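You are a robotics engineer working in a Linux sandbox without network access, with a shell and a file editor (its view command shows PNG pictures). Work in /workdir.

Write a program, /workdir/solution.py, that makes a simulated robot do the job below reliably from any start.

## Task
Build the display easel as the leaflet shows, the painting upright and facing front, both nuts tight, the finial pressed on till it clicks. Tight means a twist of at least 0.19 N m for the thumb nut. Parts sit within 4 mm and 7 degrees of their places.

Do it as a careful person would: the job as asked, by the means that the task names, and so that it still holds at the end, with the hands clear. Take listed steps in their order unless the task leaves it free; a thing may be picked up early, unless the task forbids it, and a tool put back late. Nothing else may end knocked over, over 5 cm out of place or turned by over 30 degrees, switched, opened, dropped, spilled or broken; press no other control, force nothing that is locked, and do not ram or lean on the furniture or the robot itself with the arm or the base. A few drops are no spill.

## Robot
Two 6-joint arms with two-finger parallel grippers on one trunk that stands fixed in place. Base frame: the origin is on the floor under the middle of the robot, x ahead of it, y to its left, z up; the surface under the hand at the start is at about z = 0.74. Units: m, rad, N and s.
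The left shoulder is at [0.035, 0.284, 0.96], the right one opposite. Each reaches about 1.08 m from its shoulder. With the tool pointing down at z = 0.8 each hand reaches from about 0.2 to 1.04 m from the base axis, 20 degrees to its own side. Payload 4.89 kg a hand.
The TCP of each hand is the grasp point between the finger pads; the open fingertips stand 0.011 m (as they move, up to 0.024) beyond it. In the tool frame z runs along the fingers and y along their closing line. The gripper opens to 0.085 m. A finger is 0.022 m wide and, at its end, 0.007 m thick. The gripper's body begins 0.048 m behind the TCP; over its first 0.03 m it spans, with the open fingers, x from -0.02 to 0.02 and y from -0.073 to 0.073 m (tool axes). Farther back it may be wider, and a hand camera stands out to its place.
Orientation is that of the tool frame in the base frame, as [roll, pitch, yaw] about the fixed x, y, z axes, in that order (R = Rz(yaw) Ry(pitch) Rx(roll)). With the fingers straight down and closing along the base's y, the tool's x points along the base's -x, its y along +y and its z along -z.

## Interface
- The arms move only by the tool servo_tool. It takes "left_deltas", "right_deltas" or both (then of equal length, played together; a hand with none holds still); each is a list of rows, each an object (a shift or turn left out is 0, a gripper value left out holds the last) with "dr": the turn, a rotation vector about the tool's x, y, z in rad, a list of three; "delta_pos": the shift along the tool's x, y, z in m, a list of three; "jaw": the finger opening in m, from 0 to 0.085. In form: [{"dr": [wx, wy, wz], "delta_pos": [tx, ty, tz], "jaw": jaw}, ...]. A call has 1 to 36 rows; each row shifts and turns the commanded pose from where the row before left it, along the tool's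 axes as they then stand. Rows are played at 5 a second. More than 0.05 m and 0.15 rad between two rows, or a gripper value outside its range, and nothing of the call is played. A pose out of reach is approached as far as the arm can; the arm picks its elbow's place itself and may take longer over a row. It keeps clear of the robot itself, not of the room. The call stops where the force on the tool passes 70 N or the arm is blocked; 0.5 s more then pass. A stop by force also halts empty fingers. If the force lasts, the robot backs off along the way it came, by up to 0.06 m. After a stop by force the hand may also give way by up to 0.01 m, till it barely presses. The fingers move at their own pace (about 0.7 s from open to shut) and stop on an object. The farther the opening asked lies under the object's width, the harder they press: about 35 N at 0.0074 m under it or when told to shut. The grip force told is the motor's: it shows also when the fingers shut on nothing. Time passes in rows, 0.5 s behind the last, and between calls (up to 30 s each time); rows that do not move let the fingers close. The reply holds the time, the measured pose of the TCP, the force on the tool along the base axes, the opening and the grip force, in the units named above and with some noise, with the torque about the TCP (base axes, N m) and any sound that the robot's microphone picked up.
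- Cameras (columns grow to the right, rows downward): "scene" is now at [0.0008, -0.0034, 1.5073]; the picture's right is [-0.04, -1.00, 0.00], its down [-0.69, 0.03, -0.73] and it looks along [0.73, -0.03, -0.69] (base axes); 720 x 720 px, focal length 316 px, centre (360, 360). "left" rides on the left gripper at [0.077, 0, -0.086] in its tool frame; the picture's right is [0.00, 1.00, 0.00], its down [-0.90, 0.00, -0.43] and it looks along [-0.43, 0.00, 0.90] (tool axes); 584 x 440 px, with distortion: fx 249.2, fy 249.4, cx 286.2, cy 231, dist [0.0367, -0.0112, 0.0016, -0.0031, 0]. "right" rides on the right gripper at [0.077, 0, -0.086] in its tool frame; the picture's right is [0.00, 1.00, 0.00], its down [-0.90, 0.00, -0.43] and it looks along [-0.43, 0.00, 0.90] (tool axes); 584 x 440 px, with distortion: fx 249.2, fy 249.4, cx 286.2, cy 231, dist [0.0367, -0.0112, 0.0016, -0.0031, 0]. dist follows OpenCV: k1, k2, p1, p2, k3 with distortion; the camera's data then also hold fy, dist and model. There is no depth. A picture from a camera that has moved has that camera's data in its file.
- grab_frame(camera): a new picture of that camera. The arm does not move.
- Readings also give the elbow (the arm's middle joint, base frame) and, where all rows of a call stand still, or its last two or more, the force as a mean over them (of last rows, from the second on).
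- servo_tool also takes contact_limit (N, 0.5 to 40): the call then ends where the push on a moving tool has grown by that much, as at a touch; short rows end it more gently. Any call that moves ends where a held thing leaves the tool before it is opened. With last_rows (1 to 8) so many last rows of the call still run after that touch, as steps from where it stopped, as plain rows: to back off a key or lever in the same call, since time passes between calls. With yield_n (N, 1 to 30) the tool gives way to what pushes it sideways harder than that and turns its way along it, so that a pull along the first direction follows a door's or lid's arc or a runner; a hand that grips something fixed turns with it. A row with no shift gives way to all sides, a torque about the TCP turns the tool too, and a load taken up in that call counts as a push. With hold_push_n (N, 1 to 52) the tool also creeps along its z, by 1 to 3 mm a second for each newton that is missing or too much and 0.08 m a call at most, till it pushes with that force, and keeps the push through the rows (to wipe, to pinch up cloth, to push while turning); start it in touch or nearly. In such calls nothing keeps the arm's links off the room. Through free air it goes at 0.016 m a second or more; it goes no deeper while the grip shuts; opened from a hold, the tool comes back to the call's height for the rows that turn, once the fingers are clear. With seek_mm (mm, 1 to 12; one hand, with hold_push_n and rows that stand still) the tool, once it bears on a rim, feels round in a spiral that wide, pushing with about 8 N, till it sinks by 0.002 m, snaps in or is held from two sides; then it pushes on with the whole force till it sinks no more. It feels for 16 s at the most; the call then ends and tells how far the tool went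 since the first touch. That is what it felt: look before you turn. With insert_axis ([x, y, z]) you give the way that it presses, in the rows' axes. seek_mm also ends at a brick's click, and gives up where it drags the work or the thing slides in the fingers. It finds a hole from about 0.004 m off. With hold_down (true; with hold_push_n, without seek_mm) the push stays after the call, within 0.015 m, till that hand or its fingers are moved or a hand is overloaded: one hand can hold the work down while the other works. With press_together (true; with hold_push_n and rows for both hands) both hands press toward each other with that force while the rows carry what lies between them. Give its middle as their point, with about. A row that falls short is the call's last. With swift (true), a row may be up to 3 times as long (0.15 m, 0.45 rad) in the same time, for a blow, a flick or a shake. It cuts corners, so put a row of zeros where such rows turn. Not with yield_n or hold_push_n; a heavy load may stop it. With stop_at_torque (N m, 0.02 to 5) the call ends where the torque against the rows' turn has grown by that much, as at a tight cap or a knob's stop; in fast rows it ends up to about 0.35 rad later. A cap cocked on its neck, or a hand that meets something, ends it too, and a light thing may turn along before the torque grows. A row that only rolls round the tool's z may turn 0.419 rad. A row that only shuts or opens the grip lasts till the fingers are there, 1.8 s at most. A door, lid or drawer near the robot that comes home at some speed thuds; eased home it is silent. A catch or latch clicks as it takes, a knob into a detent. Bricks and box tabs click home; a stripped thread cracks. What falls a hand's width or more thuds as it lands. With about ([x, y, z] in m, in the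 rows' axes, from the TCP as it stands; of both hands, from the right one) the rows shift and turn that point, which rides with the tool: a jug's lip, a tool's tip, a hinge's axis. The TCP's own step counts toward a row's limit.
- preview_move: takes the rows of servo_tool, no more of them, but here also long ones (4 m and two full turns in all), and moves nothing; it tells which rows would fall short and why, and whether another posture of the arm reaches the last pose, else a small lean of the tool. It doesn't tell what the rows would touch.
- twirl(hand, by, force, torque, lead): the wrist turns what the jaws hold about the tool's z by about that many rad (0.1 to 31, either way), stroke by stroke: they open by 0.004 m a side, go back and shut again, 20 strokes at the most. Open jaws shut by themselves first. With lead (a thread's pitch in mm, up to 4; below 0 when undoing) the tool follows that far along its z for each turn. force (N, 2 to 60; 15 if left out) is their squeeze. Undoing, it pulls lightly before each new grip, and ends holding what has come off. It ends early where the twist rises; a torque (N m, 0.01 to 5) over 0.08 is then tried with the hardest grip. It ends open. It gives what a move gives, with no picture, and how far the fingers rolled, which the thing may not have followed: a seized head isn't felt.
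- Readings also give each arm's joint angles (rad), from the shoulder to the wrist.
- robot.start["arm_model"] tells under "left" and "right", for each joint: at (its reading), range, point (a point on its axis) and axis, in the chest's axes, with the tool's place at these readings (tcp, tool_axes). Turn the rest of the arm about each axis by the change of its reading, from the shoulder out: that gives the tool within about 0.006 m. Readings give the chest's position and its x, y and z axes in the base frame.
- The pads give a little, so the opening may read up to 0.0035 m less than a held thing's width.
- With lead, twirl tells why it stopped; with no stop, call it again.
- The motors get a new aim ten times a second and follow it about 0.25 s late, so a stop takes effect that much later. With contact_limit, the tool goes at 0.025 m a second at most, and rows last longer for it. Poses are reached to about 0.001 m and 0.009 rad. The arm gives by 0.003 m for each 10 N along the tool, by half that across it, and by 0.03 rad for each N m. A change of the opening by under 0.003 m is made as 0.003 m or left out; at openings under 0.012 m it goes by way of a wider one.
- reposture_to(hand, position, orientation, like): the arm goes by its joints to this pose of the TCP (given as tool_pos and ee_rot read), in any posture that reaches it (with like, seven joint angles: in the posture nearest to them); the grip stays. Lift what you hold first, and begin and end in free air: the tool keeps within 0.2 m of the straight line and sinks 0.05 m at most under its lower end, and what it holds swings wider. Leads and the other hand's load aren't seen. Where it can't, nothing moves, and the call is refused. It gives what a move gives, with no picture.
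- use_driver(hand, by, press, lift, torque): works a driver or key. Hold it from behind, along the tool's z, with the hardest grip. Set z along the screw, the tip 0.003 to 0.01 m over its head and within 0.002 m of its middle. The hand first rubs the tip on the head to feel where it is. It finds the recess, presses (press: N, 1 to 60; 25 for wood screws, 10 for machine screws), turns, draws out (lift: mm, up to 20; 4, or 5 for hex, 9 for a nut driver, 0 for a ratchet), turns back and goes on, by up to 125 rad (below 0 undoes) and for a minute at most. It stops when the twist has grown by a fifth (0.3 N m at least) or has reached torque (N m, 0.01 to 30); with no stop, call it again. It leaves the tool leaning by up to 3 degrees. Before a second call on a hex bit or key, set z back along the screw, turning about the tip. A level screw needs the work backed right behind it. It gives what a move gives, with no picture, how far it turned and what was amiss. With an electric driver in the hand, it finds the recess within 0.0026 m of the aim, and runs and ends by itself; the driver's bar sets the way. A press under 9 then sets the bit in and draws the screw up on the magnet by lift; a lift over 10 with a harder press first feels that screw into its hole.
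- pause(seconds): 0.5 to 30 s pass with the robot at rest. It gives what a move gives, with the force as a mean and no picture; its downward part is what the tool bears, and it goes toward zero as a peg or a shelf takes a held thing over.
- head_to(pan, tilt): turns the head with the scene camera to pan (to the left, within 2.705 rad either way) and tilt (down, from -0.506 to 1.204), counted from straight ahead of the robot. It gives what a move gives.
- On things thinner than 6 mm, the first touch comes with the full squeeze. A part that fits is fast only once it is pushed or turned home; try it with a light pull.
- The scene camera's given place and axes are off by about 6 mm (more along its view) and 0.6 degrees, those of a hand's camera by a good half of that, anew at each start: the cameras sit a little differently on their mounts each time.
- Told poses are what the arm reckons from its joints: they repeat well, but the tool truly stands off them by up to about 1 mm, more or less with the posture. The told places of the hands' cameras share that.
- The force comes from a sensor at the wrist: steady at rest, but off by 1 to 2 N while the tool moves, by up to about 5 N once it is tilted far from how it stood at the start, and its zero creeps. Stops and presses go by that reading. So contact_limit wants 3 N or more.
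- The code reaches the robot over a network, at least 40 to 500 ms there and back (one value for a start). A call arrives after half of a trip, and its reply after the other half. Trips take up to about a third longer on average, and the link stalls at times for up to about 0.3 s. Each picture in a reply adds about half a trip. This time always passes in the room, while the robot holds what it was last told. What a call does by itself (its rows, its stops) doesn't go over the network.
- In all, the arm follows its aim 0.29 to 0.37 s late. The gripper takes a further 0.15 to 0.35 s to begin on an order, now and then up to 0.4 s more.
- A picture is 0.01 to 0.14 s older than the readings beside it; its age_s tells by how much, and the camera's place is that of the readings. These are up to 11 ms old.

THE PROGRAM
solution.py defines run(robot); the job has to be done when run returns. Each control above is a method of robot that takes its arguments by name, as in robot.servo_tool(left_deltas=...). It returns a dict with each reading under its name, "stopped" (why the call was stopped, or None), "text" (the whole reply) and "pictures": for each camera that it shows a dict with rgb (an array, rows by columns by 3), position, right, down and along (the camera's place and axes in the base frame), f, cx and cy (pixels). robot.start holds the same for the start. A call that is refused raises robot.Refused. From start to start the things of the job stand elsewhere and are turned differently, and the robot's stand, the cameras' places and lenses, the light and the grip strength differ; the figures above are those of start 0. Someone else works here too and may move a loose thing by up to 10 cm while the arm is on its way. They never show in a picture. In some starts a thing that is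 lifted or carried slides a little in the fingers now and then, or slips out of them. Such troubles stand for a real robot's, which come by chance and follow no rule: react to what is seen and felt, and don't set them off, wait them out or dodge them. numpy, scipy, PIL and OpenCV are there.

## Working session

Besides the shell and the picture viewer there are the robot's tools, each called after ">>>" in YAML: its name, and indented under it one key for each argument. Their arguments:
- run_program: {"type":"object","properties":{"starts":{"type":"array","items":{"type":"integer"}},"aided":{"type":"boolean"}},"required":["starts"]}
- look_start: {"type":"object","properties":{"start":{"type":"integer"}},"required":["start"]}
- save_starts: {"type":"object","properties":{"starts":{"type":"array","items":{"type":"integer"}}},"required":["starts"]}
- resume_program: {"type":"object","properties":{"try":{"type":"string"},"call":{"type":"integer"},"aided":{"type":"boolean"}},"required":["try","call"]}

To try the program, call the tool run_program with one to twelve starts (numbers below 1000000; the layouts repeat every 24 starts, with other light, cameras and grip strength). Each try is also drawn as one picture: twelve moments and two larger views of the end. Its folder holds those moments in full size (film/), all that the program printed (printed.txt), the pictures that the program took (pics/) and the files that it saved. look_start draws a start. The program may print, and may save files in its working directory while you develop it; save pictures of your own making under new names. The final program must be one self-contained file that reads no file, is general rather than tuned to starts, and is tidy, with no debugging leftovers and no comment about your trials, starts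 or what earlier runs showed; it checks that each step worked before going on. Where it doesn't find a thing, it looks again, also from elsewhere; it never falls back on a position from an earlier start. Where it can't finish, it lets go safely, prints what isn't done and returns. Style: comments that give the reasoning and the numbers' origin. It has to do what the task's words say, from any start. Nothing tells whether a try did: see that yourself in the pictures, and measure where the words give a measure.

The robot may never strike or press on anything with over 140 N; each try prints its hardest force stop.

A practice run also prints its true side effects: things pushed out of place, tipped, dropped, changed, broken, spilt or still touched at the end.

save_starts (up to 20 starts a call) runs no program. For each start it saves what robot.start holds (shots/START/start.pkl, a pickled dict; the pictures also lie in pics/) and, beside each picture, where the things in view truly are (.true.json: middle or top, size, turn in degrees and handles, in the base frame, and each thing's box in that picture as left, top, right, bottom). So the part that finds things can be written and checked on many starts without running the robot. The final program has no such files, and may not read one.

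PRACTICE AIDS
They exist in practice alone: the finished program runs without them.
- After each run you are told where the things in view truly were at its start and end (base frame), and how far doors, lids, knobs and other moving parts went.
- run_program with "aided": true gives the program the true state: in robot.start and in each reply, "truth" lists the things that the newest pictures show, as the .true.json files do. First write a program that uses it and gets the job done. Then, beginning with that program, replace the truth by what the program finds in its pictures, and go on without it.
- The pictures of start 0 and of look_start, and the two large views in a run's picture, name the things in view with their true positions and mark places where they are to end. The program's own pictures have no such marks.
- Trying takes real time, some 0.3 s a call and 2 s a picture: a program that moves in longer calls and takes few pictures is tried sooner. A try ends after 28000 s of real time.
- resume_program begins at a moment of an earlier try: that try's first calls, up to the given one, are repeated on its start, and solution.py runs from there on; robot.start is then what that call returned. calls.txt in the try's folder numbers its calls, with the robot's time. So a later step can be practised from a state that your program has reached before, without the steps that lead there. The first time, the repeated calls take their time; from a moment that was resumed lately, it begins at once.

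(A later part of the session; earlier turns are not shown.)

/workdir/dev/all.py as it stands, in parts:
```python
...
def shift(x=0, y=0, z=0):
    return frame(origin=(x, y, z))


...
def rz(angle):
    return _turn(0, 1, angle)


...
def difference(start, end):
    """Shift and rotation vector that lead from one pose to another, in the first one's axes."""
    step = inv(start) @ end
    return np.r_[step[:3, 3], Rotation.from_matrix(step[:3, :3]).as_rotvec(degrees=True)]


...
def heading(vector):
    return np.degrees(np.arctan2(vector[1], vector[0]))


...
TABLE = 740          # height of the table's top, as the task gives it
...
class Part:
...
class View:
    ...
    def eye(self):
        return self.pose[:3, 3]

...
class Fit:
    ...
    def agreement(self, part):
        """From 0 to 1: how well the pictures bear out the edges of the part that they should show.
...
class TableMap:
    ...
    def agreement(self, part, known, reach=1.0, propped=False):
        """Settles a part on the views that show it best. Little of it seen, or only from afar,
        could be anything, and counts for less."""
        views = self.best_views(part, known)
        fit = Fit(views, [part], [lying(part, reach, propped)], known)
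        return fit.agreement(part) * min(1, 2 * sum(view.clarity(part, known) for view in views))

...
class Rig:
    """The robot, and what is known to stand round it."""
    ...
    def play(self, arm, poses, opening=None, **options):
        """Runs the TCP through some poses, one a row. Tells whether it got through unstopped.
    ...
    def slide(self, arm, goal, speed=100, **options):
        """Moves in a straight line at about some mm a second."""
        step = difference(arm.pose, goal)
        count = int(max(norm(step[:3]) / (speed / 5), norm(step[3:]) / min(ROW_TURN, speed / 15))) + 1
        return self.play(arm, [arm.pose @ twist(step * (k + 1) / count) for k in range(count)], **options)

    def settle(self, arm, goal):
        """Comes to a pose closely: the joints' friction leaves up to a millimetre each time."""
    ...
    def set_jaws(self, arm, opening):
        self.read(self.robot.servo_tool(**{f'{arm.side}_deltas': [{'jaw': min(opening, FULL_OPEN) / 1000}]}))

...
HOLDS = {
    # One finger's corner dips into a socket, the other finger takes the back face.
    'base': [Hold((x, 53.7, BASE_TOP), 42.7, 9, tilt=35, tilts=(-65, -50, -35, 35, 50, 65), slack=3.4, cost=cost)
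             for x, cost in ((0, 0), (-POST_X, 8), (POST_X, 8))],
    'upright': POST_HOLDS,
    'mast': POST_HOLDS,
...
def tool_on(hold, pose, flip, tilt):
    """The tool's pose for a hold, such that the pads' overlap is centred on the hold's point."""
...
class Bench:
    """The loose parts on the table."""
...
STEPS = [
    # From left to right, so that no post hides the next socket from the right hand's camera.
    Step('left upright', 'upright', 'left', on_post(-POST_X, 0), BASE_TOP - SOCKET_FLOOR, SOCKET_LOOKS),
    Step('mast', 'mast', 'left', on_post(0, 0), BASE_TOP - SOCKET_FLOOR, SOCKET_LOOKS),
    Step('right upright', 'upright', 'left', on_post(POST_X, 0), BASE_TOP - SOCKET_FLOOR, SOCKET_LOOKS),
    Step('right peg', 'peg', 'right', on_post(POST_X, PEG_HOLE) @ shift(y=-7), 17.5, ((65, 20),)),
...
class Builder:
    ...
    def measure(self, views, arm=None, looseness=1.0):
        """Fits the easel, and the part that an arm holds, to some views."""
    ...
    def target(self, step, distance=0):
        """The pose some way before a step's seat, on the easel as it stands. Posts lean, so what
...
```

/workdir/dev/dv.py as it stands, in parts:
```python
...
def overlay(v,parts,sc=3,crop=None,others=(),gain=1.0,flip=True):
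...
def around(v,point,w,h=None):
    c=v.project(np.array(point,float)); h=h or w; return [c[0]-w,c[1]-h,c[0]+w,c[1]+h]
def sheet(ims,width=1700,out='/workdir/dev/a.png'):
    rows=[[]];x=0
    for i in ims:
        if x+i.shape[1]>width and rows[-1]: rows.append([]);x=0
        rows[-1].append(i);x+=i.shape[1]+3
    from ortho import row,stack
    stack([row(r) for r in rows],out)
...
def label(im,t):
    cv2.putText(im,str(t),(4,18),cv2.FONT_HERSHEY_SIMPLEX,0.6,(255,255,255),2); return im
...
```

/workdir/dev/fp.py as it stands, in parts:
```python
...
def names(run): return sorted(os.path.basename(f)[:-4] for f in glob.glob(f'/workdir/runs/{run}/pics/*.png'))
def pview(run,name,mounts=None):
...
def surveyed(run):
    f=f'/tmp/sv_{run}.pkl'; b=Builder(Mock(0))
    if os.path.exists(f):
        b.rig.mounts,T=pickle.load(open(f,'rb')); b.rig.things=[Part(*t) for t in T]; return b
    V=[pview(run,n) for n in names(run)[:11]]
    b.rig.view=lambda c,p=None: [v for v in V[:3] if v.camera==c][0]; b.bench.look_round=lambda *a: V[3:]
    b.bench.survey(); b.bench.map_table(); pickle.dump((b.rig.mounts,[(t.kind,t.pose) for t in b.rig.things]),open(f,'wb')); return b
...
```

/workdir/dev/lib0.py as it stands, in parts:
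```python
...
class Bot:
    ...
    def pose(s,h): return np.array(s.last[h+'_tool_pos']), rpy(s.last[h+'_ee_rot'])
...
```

```bash
cd /workdir; cat > solution.py <<'E'
def run(robot):
    print(robot.start['text'][-900:])
    print({k: v for k, v in robot.start.items() if 'force' in k or 'grip' in k or 'tool_pos' in k})
    robot.grab_frame(camera='left'); robot.grab_frame(camera='right'); robot.grab_frame(camera='scene')
E
for s in 125 126 129 130 131 132 133 127 128; do echo; echo $s; awk 'NR>=19 && NR<=95 {printf "%s:%.1f%s ", $1,$2-p,($4=="servo_tool"?"":substr($4,1,1))} {p=$2}' runs/033_start$s/calls.txt | sed -E 's/[0-9]+:0\.[01]g/G/g'; done
```

```text
125
19:34.2 G 21:1.3 22:0.2g 23:1.1 24:1.9 25:0.2g 26:1.5 27:1.4 28:4.6 29:2.5 30:1.6 31:1.1 32:8.8 G 34:1.3 G 36:1.2 37:1.9 38:0.2g 39:2.3 40:1.6 41:8.1 42:2.8 43:2.6 44:1.4 45:1.4 46:3.2 47:3.3 48:7.6 G 50:1.3 G 52:1.1 53:1.8 54:0.2g 55:2.1 56:8.0 57:5.7 58:1.2 59:4.3 60:2.9 61:0.2g 62:4.3 G 64:5.8 G 66:3.2 G 68:21.5 G 70:4.8 G 72:4.2 73:24.2 74:0.2g 75:1.3 G 77:1.1 78:1.8 G 80:2.2 81:5.8 82:1.4 83:1.4 84:4.9 85:3.6 86:0.2g 87:3.7 88:0.2g 89:3.8 90:3.7 91:6.4 G 93:1.4 G 95:1.1 
126
19:34.3 20:0.2g 21:1.4 22:0.2g 23:1.2 24:1.8 25:0.2g 26:2.2 27:8.0 28:4.0 29:1.4 30:4.7 31:2.9 32:0.2g 33:4.4 34:0.2g 35:5.9 36:0.2g 37:3.2 38:0.2g 39:11.3 40:0.3g 41:4.8 42:0.2g 43:4.2 44:15.6 45:0.2g 46:1.4 47:0.2g 48:1.2 49:1.8 50:0.2g 51:2.2 52:2.8 53:1.5 54:1.4 55:4.9 56:3.8 G 58:3.9 59:0.2g 60:3.8 61:3.7 62:7.2 63:0.2g 64:1.4 65:0.2g 66:1.1 67:2.0 68:0.2g 69:1.6 70:1.2 71:7.7 72:0.2g 73:4.4 74:0.2g 75:3.4 76:0.2g 77:1.6 78:1.1 79:1.0 80:1.0 81:0.2g 82:0.3g 83:1.3 84:1.0 85:0.2g 86:0.3g 87:2.3 88:1.8 89:1.6 90:0.2g 91:3.2 92:0.2g 93:3.2 94:0.2g 95:1.7 
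129
19:34.4 20:0.2g 21:1.3 G 23:1.1 24:2.2 G 26:1.5 27:1.2 28:8.2 29:1.1 30:2.7 31:1.4 32:1.2 33:3.5 34:5.9 G 36:1.3 G 38:1.1 39:1.2 40:4.7 41:2.9 G 43:4.4 G 45:5.7 46:0.2g 47:3.1 G 49:16.8 G 51:4.7 52:0.2g 53:4.9 54:23.4 G 56:1.3 57:0.2g 58:1.1 59:1.8 G 61:2.2 62:5.3 63:2.7 64:1.4 65:4.9 66:3.7 G 68:3.9 69:0.2g 70:3.7 71:3.9 72:6.9 G 74:1.3 G 76:1.1 77:2.0 G 79:1.5 80:1.2 81:7.7 82:0.2g 83:4.5 G 85:3.2 G 87:1.5 88:1.0 89:1.0 90:1.0 G 92:0.2g 93:1.2 94:1.0 95:1.0 
130
19:34.1 G 21:1.4 G 23:1.1 24:1.9 G 26:2.1 27:1.4 28:3.7 29:2.4 30:1.4 31:1.3 32:6.1 33:6.5 G 35:1.3 G 37:1.1 38:1.8 G 40:2.2 41:8.7 42:1.5 43:4.1 44:2.9 G 46:4.3 G 48:5.7 G 50:3.1 G 52:16.4 G 54:4.7 G 56:4.5 57:24.5 G 59:1.3 G 61:1.1 62:2.0 G 64:2.2 65:5.9 66:4.9 67:2.8 G 69:4.3 G 71:5.7 G 73:3.1 G 75:21.1 G 77:4.8 G 79:4.5 80:24.7 G 82:1.3 G 84:1.1 85:1.7 G 87:2.4 88:3.5 89:2.2 90:1.4 91:4.9 92:3.6 G 94:3.9 G 
131
19:34.8 G 21:1.4 G 23:1.1 24:1.9 25:0.2g 26:1.7 27:1.3 28:4.8 29:2.3 30:1.8 31:1.2 32:3.4 33:7.3 34:0.2g 35:1.3 G 37:1.1 38:1.2 39:5.3 40:2.9 G 42:4.4 G 44:5.8 G 46:3.1 47:0.2g 48:20.2 G 50:4.7 51:0.2g 52:4.7 53:26.1 54:0.2g 55:1.3 G 57:1.1 58:1.8 G 60:2.1 61:8.0 62:4.0 63:1.3 64:1.4 65:4.7 66:3.6 67:0.2g 68:4.1 69:0.2g 70:3.7 71:4.1 72:7.1 73:0.2g 74:1.3 G 76:1.2 77:2.0 G 79:1.5 80:1.3 81:8.4 82:1.0 G 84:4.6 G 86:3.4 G 88:1.4 89:1.0 90:1.0 91:0.9 92:0.2g 93:0.2g 94:3.8 95:1.4 
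132
19:34.3 20:0.4g 21:1.6 22:0.4g 23:1.4 24:2.0 25:0.5g 26:2.4 27:9.3 28:5.3 29:3.1 30:0.4g 31:4.7 32:0.4g 33:6.2 34:0.4g 35:3.5 36:0.4g 37:12.4 38:0.4g 39:5.1 40:0.3g 41:5.4 42:19.8 43:0.4g 44:1.6 45:0.4g 46:1.4 47:2.3 48:0.3g 49:2.5 50:6.4 51:2.0 52:1.6 53:5.1 54:3.9 55:0.4g 56:4.3 57:0.4g 58:4.1 59:4.0 60:7.6 61:0.4g 62:1.7 63:0.4g 64:1.4 65:2.2 66:0.4g 67:2.0 68:1.6 69:4.2 70:2.8 71:1.6 72:1.6 73:4.1 74:0.4g 75:1.7 76:0.3g 77:1.5 78:2.1 79:0.5g 80:1.8 81:1.4 82:8.3 83:0.4g 84:4.9 85:0.4g 86:3.4 87:0.4g 88:1.8 89:1.2 90:1.2 91:1.1 92:0.5g 93:0.5g 94:4.0 95:2.0 
133
19:35.2 20:0.2g 21:1.4 22:0.2g 23:1.2 24:2.0 25:0.2g 26:2.3 27:4.6 28:1.8 29:1.4 30:5.0 31:3.7 32:0.2g 33:3.9 34:0.3g 35:3.7 36:3.9 37:7.4 38:0.3g 39:1.3 40:0.2g 41:1.2 42:2.0 G 44:1.6 45:1.2 46:8.4 47:0.2g 48:4.6 49:0.2g 50:3.4 51:0.2g 52:1.6 53:1.0 54:1.0 55:1.0 G 57:0.3g 58:1.3 59:1.0 60:1.0 61:1.0 62:0.2g 63:0.3g 64:1.2 65:1.0 66:1.0 67:1.0 68:0.2g 69:0.3g 70:3.9 71:1.4 72:1.6 73:0.2g 74:0.3g 75:5.0 76:5.9 77:4.2 G 79:1.4 80:0.2g 81:1.1 82:2.0 83:0.2g 84:1.7 85:1.2 86:8.5 87:1.0 88:0.2g 89:4.4 90:0.2g 91:3.2 92:0.3g 93:1.5 94:1.0 95:1.1 
127
19:34.2 20:0.2g 21:1.5 22:0.3g 23:1.3 24:1.9 25:0.2g 26:2.4 27:8.2 28:2.7 29:1.6 30:1.5 31:5.0 32:3.8 33:0.3g 34:4.2 35:0.3g 36:4.0 37:4.0 38:7.7 39:0.2g 40:1.6 41:0.3g 42:1.3 43:2.1 44:0.3g 45:1.8 46:1.6 47:2.4 48:2.9 49:1.7 50:1.3 51:3.4 52:0.3g 53:1.5 54:0.3g 55:1.3 56:2.1 57:0.2g 58:1.7 59:1.5 60:8.1 61:0.3g 62:4.7 63:0.3g 64:3.4 65:0.2g 66:1.7 67:1.2 68:1.1 69:1.1 70:0.3g 71:0.3g 72:2.3 73:1.9 74:1.7 75:0.2g 76:3.4 77:0.2g 78:3.5 79:0.3g 80:1.6 81:1.3 82:1.2 83:1.1 84:0.3g 85:0.3g 86:1.4 87:1.2 88:1.1 89:1.1 90:0.3g 91:0.3g 92:1.4 93:1.1 94:1.2 95:1.1 
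128
19:34.9 20:0.5g 21:1.8 22:0.6g 23:1.6 24:2.2 25:0.5g 26:2.9 27:8.4 28:8.0 29:2.2 30:1.7 31:5.3 32:4.0 33:0.6g 34:4.5 35:0.5g 36:4.3 37:4.2 38:7.6 39:0.5g 40:1.8 41:0.5g 42:1.6 43:2.4 44:0.5g 45:2.2 46:1.6 47:8.1 48:0.4g 49:4.9 50:0.5g 51:3.9 52:0.5g 53:2.0 54:1.4 55:1.3 56:1.4 57:0.6g 58:0.7g 59:1.8 60:1.4 61:1.4 62:1.4 63:0.5g 64:0.6g 65:1.7 66:1.4 67:1.3 68:1.4 69:0.5g 70:0.7g 71:1.7 72:1.4 73:1.3 74:1.4 75:0.4g 76:0.8g 77:4.4 78:1.9 79:2.0 80:0.4g 81:0.7g 82:5.9 83:6.3 84:4.5 85:0.5g 86:1.8 87:0.5g 88:1.6 89:2.4 90:0.5g 91:2.2 92:1.6 93:8.8 94:1.3 95:0.6g 
```

>>> resume_program:
  try: "033_start134"
  call: 41

```text
start 134: the program ran to its end; ended at 113 s after 3 calls; force stops 0; side effects: hf base is still touched; picture: runs/035_start134/film.png
truly, at the start (base frame, m): easel base middle [0.865, 0.042, 0.756], turned -173.0 degrees; easel upright middle [0.758, 0.277, 0.747], turned -75.0 degrees; easel upright middle [0.879, 0.354, 0.747], turned -94.0 degrees; easel mast middle [0.849, 0.403, 0.747], turned -88.0 degrees; ledge peg middle [0.88, -0.22, 0.751], turned -90.0 degrees; ledge peg middle [0.88, -0.268, 0.751], turned -90.0 degrees; easel ledge middle [0.721, -0.125, 0.751], turned 170.0 degrees; lighthouse painting middle [0.969, -0.207, 0.797], turned -83.0 degrees; canvas clamp middle [0.669, 0.135, 0.752], turned -52.0 degrees; easel top rail middle [0.735, -0.313, 0.746], turned 124.0 degrees; thumb nut middle [0.772, 0.515, 0.747], turned 56.0 degrees; thumb nut middle [0.732, 0.459, 0.747], turned -114.0 degrees; mast finial middle [1.053, 0.402, 0.754], turned -115.0 degrees; peg rest middle [0.875, -0.245, 0.745], turned -90.0 degrees
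truly, at the end (base frame, m): easel base middle [0.747, 0.069, 0.756], turned -129.0 degrees; easel upright middle [0.758, 0.277, 0.747], turned -75.0 degrees; easel upright middle [0.879, 0.354, 0.747], turned -94.0 degrees; easel mast middle [0.849, 0.403, 0.747], turned -88.0 degrees; ledge peg middle [0.88, -0.22, 0.751], turned -90.0 degrees; ledge peg middle [0.88, -0.268, 0.751], turned -90.0 degrees; easel ledge middle [0.721, -0.125, 0.751], turned 170.0 degrees; lighthouse painting middle [0.969, -0.207, 0.797], turned -83.0 degrees; canvas clamp middle [0.666, 0.326, 0.752], turned -90.0 degrees; easel top rail middle [0.735, -0.313, 0.746], turned 124.0 degrees; mast finial middle [1.053, 0.402, 0.754], turned -115.0 degrees; peg rest middle [0.875, -0.245, 0.745], turned -90.0 degrees; canvas holder middle [0.969, -0.207, 0.752], turned -83.0 degrees; display easel leaflet middle [1.147, -0.026, 0.873], turned -95.0 degrees
time_s: 112.6
left_tool_pos: [0.7865, 0.0312, 0.7919]
left_ee_rot: [-3.128, 0.611, -1.99]
left_wrist_force: [-2.9, -5.4, 7.9]
left_ft_torque: [0.22, 0.11, -0.4]
left_grip_width: 0.045
left_grip_force: 43.2
left_joint angles: [0.496, 1.086, 0.0, 0.92, 1.965, 2.18, 1.656]
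left_elbow: [0.387, 0.2352, 1.158]
right_tool_pos: [0.5605, -0.4, 1.0206]
right_ee_rot: [-3.14, 0.0, -3.141]
right_wrist_force: [0.4, 0.4, 0.0]
right_ft_torque: [-0.05, 0.06, 0.01]
right_grip_width: 0.0853
right_grip_force: 0.1
right_joint angles: [-0.229, 0.024, 0.0, 1.864, 1.888, 1.573, -0.23]
right_elbow: [0.072, -0.4161, 1.385]
left joints allow a turn about the tool's z of: [4.712, -1.396]
chest position: [-0.0001, -0.0001, 0.9599]
chest axes: [[1.0, 0.0, 0.0002], [0.0, 1.0, 0.0001], [-0.0002, -0.0001, 1.0]]
head pan, tilt: [0.086, 0.641]
{'left_tool_pos': [0.7865, 0.0312, 0.7919], 'left_wrist_force': [-2.9, -5.4, 7.9], 'left_grip_width': 0.045, 'left_grip_force': 43.2, 'right_tool_pos': [0.5605, -0.4, 1.0206], 'right_wrist_force': [0.4, 0.4, 0.0], 'right_grip_width': 0.0853, 'right_grip_force': 0.1}
```

```bash
cd /workdir; cat > solution.py <<'E'
def run(robot):
    print(robot.start['stopped'], '|', robot.start['text'][-250:])
    print({k: v for k, v in robot.start.items() if 'left' in k and ('force' in k or 'grip' in k or 'tool_pos' in k or 'torque' in k or 'rot' in k)})
    robot.grab_frame(camera='left'); robot.grab_frame(camera='right'); robot.grab_frame(camera='scene')
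E
```

```text
(no output)
```

>>> resume_program:
  try: "033_start134"
  call: 42

```text
start 134: the program ran to its end; ended at 115 s after 3 calls; force stops 0; side effects: hf base is still touched; picture: runs/036_start134/film.png
truly, at the start (base frame, m): easel base middle [0.865, 0.042, 0.756], turned -173.0 degrees; easel upright middle [0.758, 0.277, 0.747], turned -75.0 degrees; easel upright middle [0.879, 0.354, 0.747], turned -94.0 degrees; easel mast middle [0.849, 0.403, 0.747], turned -88.0 degrees; ledge peg middle [0.88, -0.22, 0.751], turned -90.0 degrees; ledge peg middle [0.88, -0.268, 0.751], turned -90.0 degrees; easel ledge middle [0.721, -0.125, 0.751], turned 170.0 degrees; lighthouse painting middle [0.969, -0.207, 0.797], turned -83.0 degrees; canvas clamp middle [0.669, 0.135, 0.752], turned -52.0 degrees; easel top rail middle [0.735, -0.313, 0.746], turned 124.0 degrees; thumb nut middle [0.772, 0.515, 0.747], turned 56.0 degrees; thumb nut middle [0.732, 0.459, 0.747], turned -114.0 degrees; mast finial middle [1.053, 0.402, 0.754], turned -115.0 degrees; peg rest middle [0.875, -0.245, 0.745], turned -90.0 degrees
truly, at the end (base frame, m): easel base middle [0.747, 0.069, 0.756], turned -125.0 degrees; easel upright middle [0.758, 0.277, 0.747], turned -75.0 degrees; easel upright middle [0.879, 0.354, 0.747], turned -94.0 degrees; easel mast middle [0.849, 0.403, 0.747], turned -88.0 degrees; ledge peg middle [0.88, -0.22, 0.751], turned -90.0 degrees; ledge peg middle [0.88, -0.268, 0.751], turned -90.0 degrees; easel ledge middle [0.721, -0.125, 0.751], turned 170.0 degrees; lighthouse painting middle [0.969, -0.207, 0.797], turned -83.0 degrees; canvas clamp middle [0.666, 0.326, 0.752], turned -90.0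 degrees; easel top rail middle [0.735, -0.313, 0.746], turned 124.0 degrees; mast finial middle [1.053, 0.402, 0.754], turned -115.0 degrees; peg rest middle [0.875, -0.245, 0.745], turned -90.0 degrees; canvas holder middle [0.969, -0.207, 0.752], turned -83.0 degrees; display easel leaflet middle [1.147, -0.026, 0.873], turned -95.0 degrees
stopped in row 5 (left hand): the held thing left the tool; the commanded pose is now the measured one | hest position: [-0.0001, -0.0, 0.9599]
chest axes: [[1.0, 0.0001, 0.0002], [-0.0001, 1.0, 0.0], [-0.0002, 0.0, 1.0]]
head pan, tilt: [0.086, 0.641]
stopped in row 5 (left hand): the held thing left the tool; the commanded pose is now the measured one
{'left_tool_pos': [0.7912, 0.0426, 0.7974], 'left_ee_rot': [3.136, 0.609, -1.745], 'left_wrist_force': [-0.8, -0.6, 2.3], 'left_ft_torque': [0.31, -0.07, 0.01], 'left_grip_width': 0.0, 'left_grip_force': 33.4}
```

```bash
cd /workdir/dev; export OMP_NUM_THREADS=1 OPENBLAS_NUM_THREADS=1; ls ../runs/035_start134/pics ../runs/036_start134/pics; python - <<'E'
from fp import *
ims=[]
for run,n in [('033_start134','050_left'),('035_start134',None),('036_start134',None)]:
    n=n or [x for x in names(run) if 'left' in x][-1]
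    im=cv2.imread(f'/workdir/runs/{run}/pics/{n}.png')[::-1,::-1]; ims.append(label(np.clip(im*1.4,0,255).astype(np.uint8).copy(),run[:3]+n))
sheet(ims,1770)
E
```

```text
../runs/035_start134/pics:
056_left.json
056_left.png
057_right.json
057_right.png
058_scene.json
058_scene.png

../runs/036_start134/pics:
058_left.json
058_left.png
059_right.json
059_right.png
060_scene.json
060_scene.png
```

View /workdir/dev/a.png

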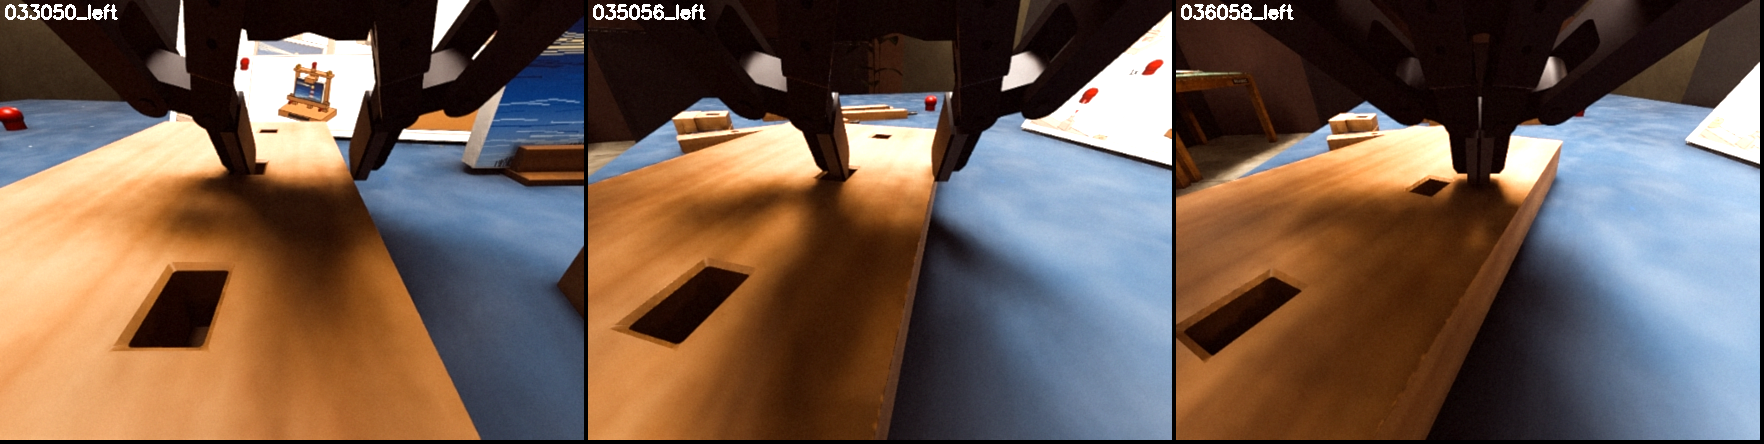

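```bash
cd /workdir; cp /tmp/solution_033.py solution.py; cd dev; export OMP_NUM_THREADS=1 OPENBLAS_NUM_THREADS=1; python - <<'E'
from fp import *
run='033_start131'
N=names(run); ims=[]
for n in N[len(N)*4//10:]:
    im=cv2.imread(f'/workdir/runs/{run}/pics/{n}.png')
    if 'scene' in n: continue
    ims.append(label(cv2.resize(im[::-1,::-1],None,fx=0.25,fy=0.25,interpolation=cv2.INTER_AREA),n[:5]))
print(len(ims)); sheet(ims,1800)
E
```

```text
142
```

View /workdir/dev/a.png

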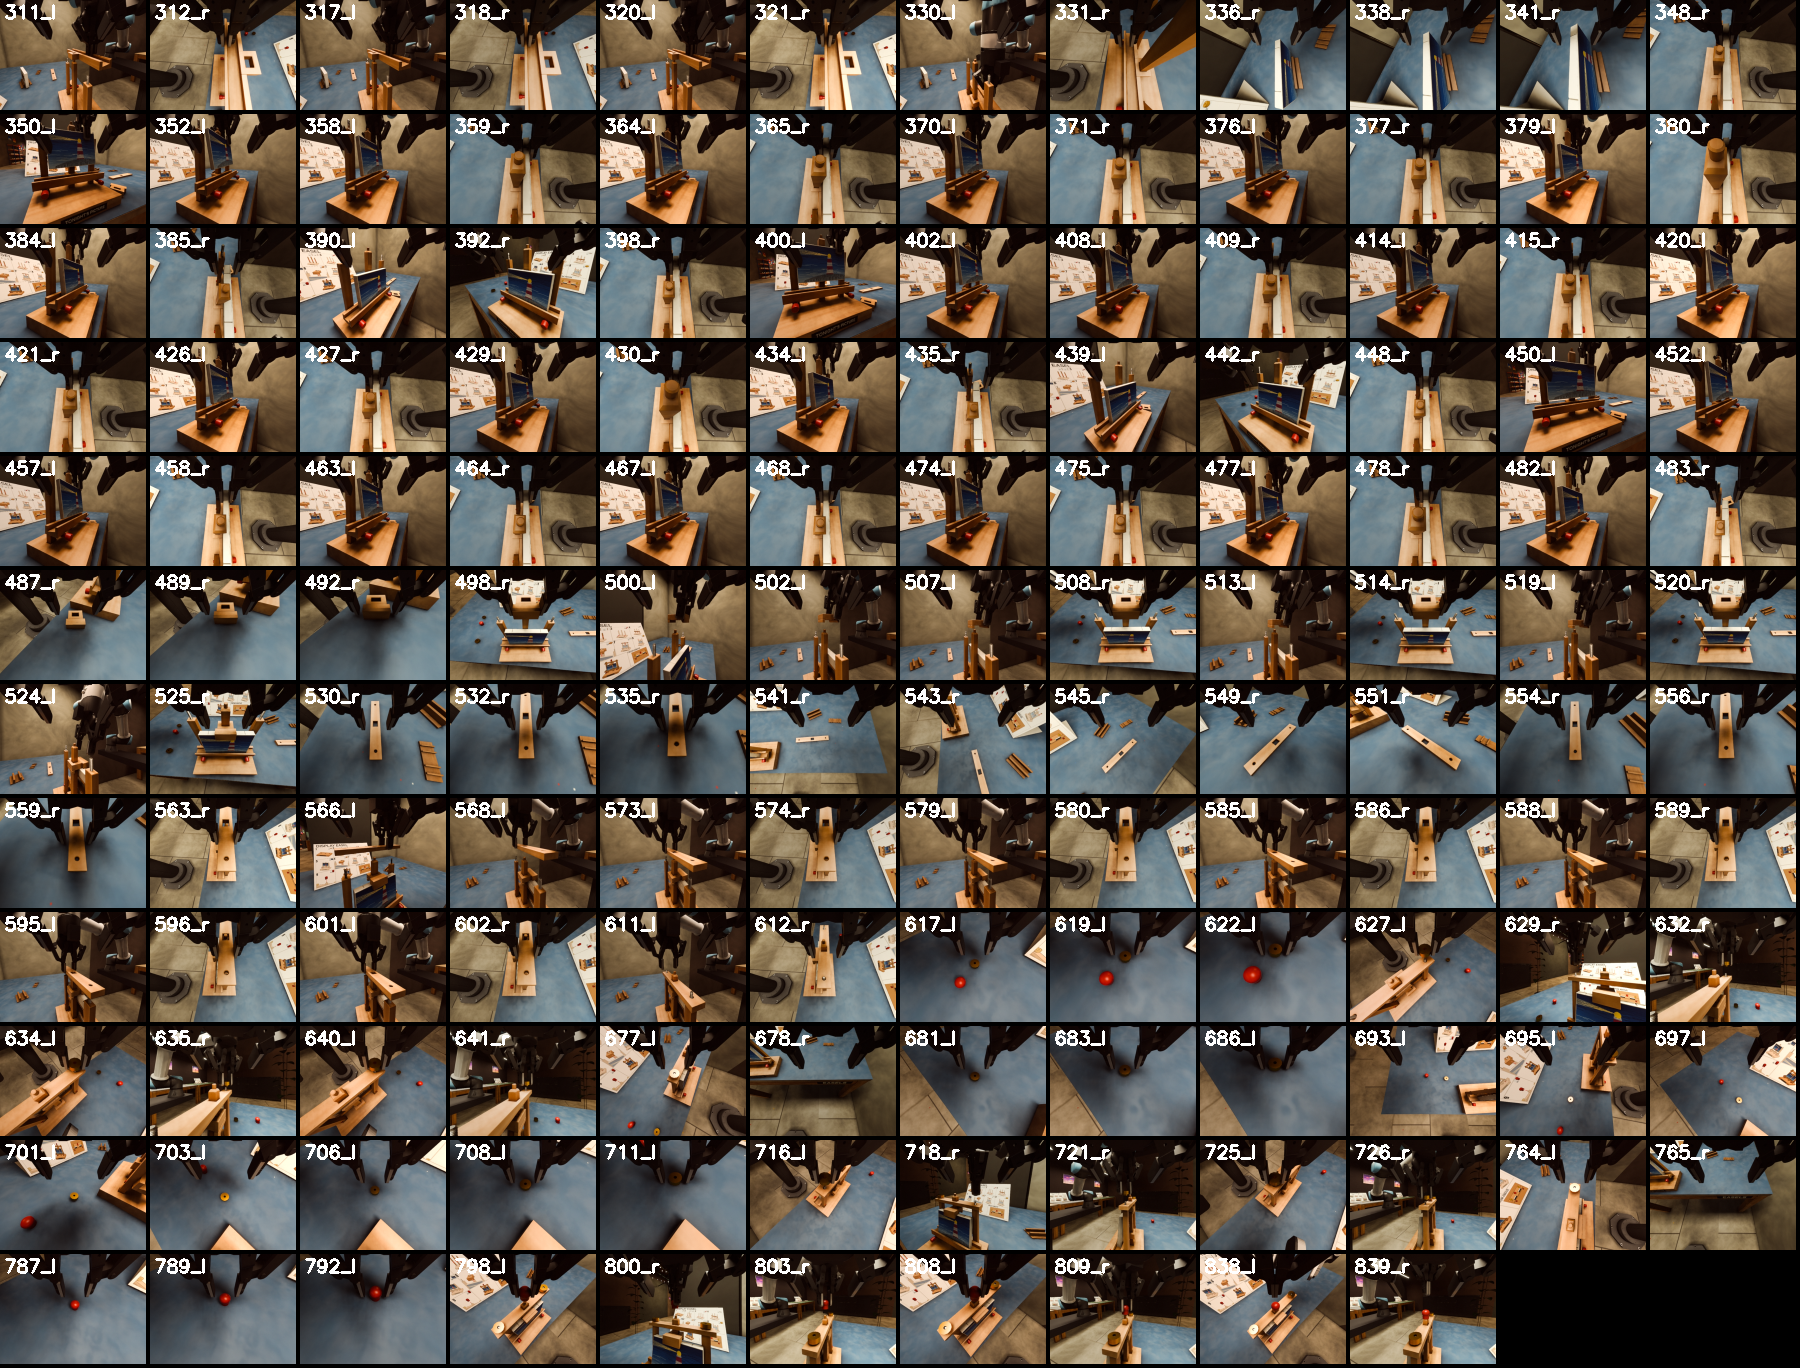

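```bash
cd /workdir/dev; export OMP_NUM_THREADS=1 OPENBLAS_NUM_THREADS=1; python - <<'E'
from fp import *
run='033_start131'
b=surveyed(run)
for c,m in b.rig.mounts.items(): print(c,difference(np.eye(4),m))
ims=[]
for n in ['450_left','452_left','474_left','477_left','478_right','482_left','483_right','439_left','442_right']:
    v=pview(run,n,b.rig.mounts); ims.append(label(overlay(v,[],1.0,gain=1.5),n))
sheet(ims,1770)
E
```

```text
left [ 1.56 -2.59  3.75 -0.08 -0.01  0.09]
right [ 4.07  1.79 -1.39 -0.49 -0.02  0.19]
scene [-1.2  -2.59  5.56 -0.32 -0.8  -0.28]
```

View /workdir/dev/a.png

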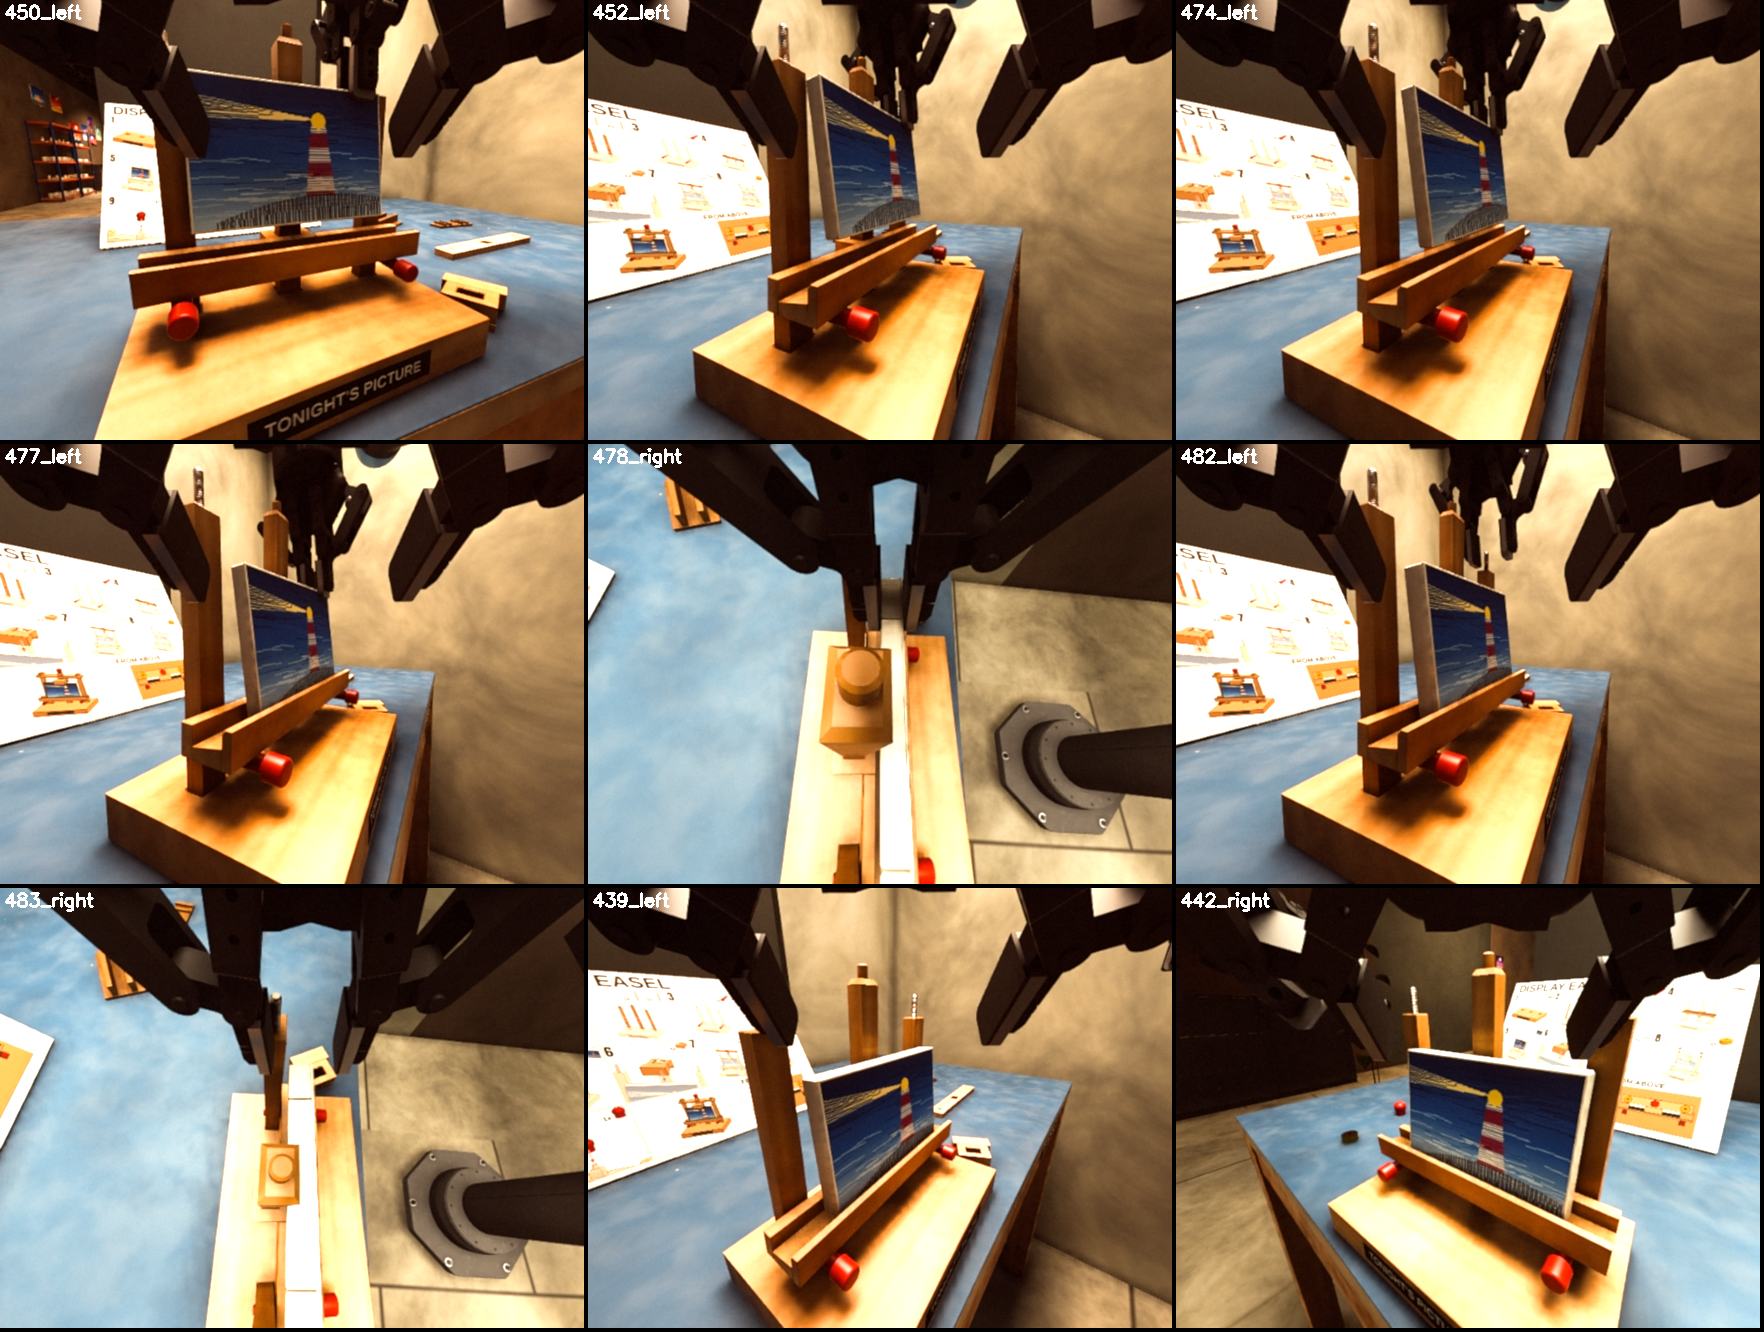

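```bash
cd /workdir/dev; export OMP_NUM_THREADS=1 OPENBLAS_NUM_THREADS=1; python - <<'E'
from fp import *
run='033_start131'
b=surveyed(run)
def setup(n=7):
    B=Part('base',shift(741,38,740)@rz(-86.4)); b.base=B
    b.built={s.name:Part(s.kind,B.pose@s.seat) for s in STEPS[:n]}
    b.rig.things=[B,*b.built.values()]
for ns in (['390_left','392_right'],['439_left','442_right'],['384_left','385_right'],['434_left','435_right'],['482_left','483_right'],['379_left','380_right'],['477_left','478_right']):
  for x0 in (0,4):
    setup(); p=b.built['painting']; p.pose=p.pose@shift(x0)
    V=[pview(run,n,b.rig.mounts) for n in ns]
    for k in range(2): f=b.measure(V,looseness=1.5)
    print(ns,x0,difference(b.target(STEPS[6]),p.pose),round(f.agreement(p),2),b.base.pose[:2,3],heading(b.base.pose[:,0]).round(1))
setup(); ims=[]; p=b.built['painting']; p.pose=p.pose@shift(4)
for ns in (['439_left','442_right'],['482_left','483_right']):
    V=[pview(run,n,b.rig.mounts) for n in ns]
    for k in range(2): f=b.measure(V,looseness=1.5)
    ims+=[label(overlay(v,[p],3,around(v,p.middle,140,110),others=b.rig.things,gain=1.3),v.name) for v in V]
sheet(ims,1770)
E
```

```text
['390_left', '392_right'] 0 [ 1.49  5.41  2.11  5.   -0.85 -3.61] 0.26 [739.45  38.26] -86.6
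['390_left', '392_right'] 4 [ 8.34  4.32  1.89  4.09 -0.06 -0.19] 0.53 [739.49  38.19] -86.6
['439_left', '442_right'] 0 [ 2.28 -0.47  2.19  2.85 -0.2   1.57] 0.54 [739.35  38.35] -86.6
['439_left', '442_right'] 4 [ 6.5   3.81  1.36  2.8  -0.34 -0.14] 0.58 [739.57  38.34] -86.6
['384_left', '385_right'] 0 [ 7.03 -2.01  1.33  0.43 -0.05 -0.55] 0.71 [742.11  38.13] -86.5
['384_left', '385_right'] 4 [ 7.63 -0.27 -0.44  1.43  0.27 -0.89] 0.72 [742.04  38.12] -86.5
['434_left', '435_right'] 0 [ 5.74  0.74 -0.18  1.74  0.26 -0.41] 0.7 [741.93  38.35] -86.5
['434_left', '435_right'] 4 [ 5.77  0.76 -0.19  1.74  0.27 -0.41] 0.69 [741.91  38.41] -86.5
['482_left', '483_right'] 0 [ 3.38 -0.69 -0.61  0.86  0.35 -0.29] 0.66 [741.67  38.35] -86.5
['482_left', '483_right'] 4 [ 3.44 -0.61 -0.58  0.87  0.35 -0.31] 0.67 [741.65  38.38] -86.5
['379_left', '380_right'] 0 [ 3.6   1.4   0.29 -0.52  0.78 -0.67] 0.45 [742.24  38.15] -86.5
['379_left', '380_right'] 4 [ 5.46  2.71  1.11  0.15  0.28 -0.81] 0.48 [742.23  37.8 ] -86.5
['477_left', '478_right'] 0 [ 3.12  0.02 -0.98  0.51  0.19  0.4 ] 0.52 [742.01  38.22] -86.5
['477_left', '478_right'] 4 [ 3.17 -0.01 -0.91  0.43  0.23  0.39] 0.53 [741.84  38.27] -86.5
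```

View /workdir/dev/a.png

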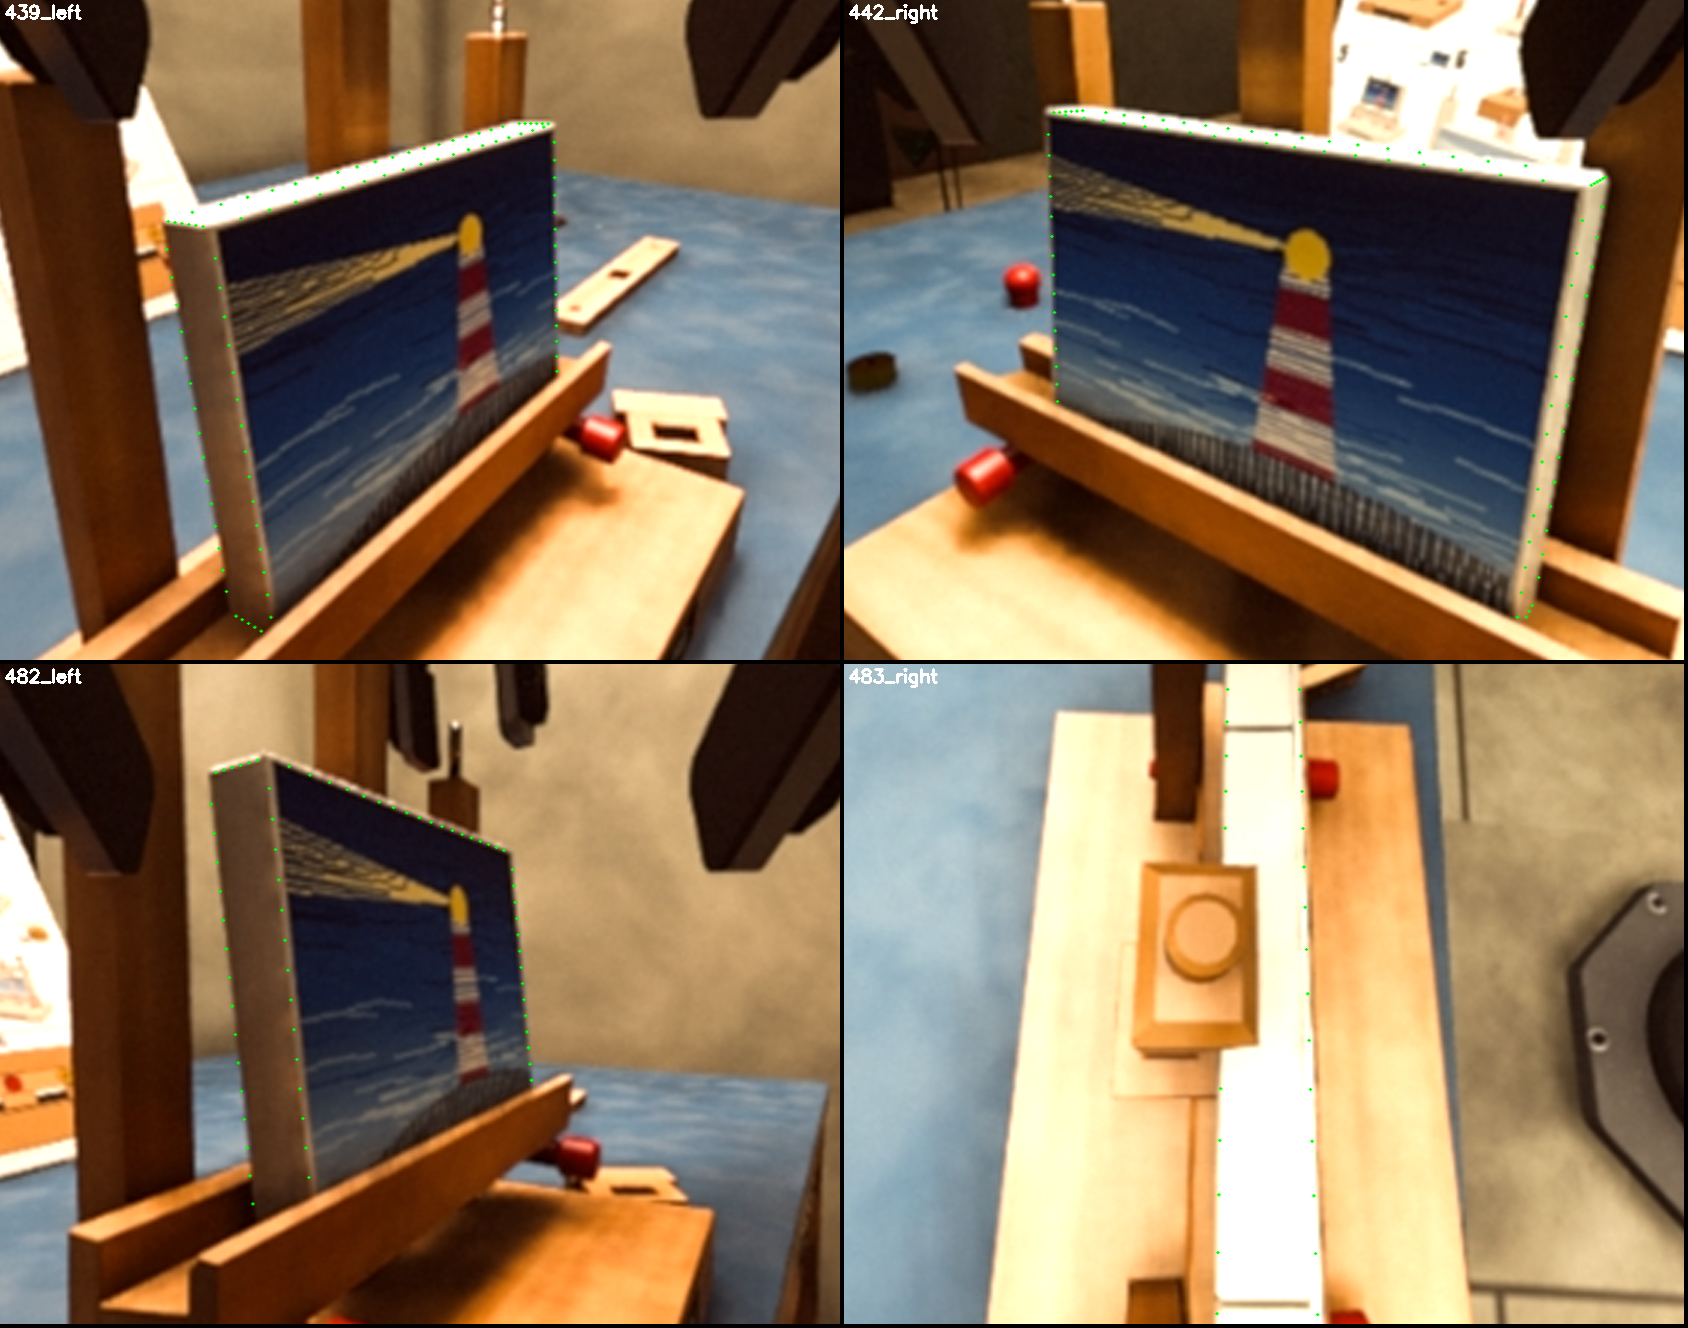

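```bash
cd /workdir; cat src/[a-y]_*.py > solution.py; cat >> solution.py <<'E'


def run(robot):
    np.set_printoptions(precision=1, suppress=True, linewidth=200)
    rig = Rig(robot); arm = rig.left; bench = Bench(rig)
    def truth():
        T = [t for t in robot.grab_frame(camera='scene')['truth'] if t['name'] == 'easel base'] or [t for t in robot.grab_frame(camera='left')['truth'] if t['name'] == 'easel base']
        return shift(*np.array(T[0]['centre'][:2]) * 1000, TABLE) @ rz(T[0]['yaw'])
    P = truth(); hold = HOLDS['base'][0]
    G = min((inv(P) @ tool_on(hold, P, f, t) for f in (0, 180) for t in hold.tilts), key=lambda g: norm(difference(P @ g, arm.pose)))
    def go(end, lift, per, name):
        P = truth(); d = np.r_[end[:2] - P[:2, 3], (end[2] - heading(P[:, 0]) + 180) % 360 - 180]
        n = int(norm(d / (8 * per / 3, 8 * per / 3, per))) + 1
        poses = [shift(*P[:2, 3] + d[:2] * f, TABLE + lift) @ rz(heading(P[:, 0]) + d[2] * f) @ G for f in np.linspace(0, 1, n + 1)]
        ok = rig.play(arm, poses); Q = truth()
        print(name, 'lift', lift, 'per', per, 'move', d, ok, 'lag', difference(arm.pose @ inv(G), Q), 'z', (arm.pose[2, 3] - poses[-1][2, 3]).round(1), 'open', round(arm.opening, 1), 'F', arm.force, 'T', arm.torque.round(2)[2])
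        rig.set_jaws(arm, hold.opening + 3); rig.slide(arm, shift(z=15) @ arm.pose); rig.set_jaws(arm, hold.opening); Q = truth()
        rig.slide(arm, shift(z=12) @ Q @ G); rig.settle(arm, shift(z=12) @ Q @ G); rig.slide(arm, Q @ G, 20, contact_limit=12); rig.set_jaws(arm, 0)
    go(np.array([760, 69, -173]), 1, 3, 'slide')
    for lift, per in ((1, 3), (3, 3), (6, 3), (1, 7), (3, 7), (-1, 3)):
        go(np.array([760, 69, -125]), lift, per, 'ccw')
        go(np.array([760, 69, -173]), lift, per, 'cw')
E
```

```text
(no output)
```

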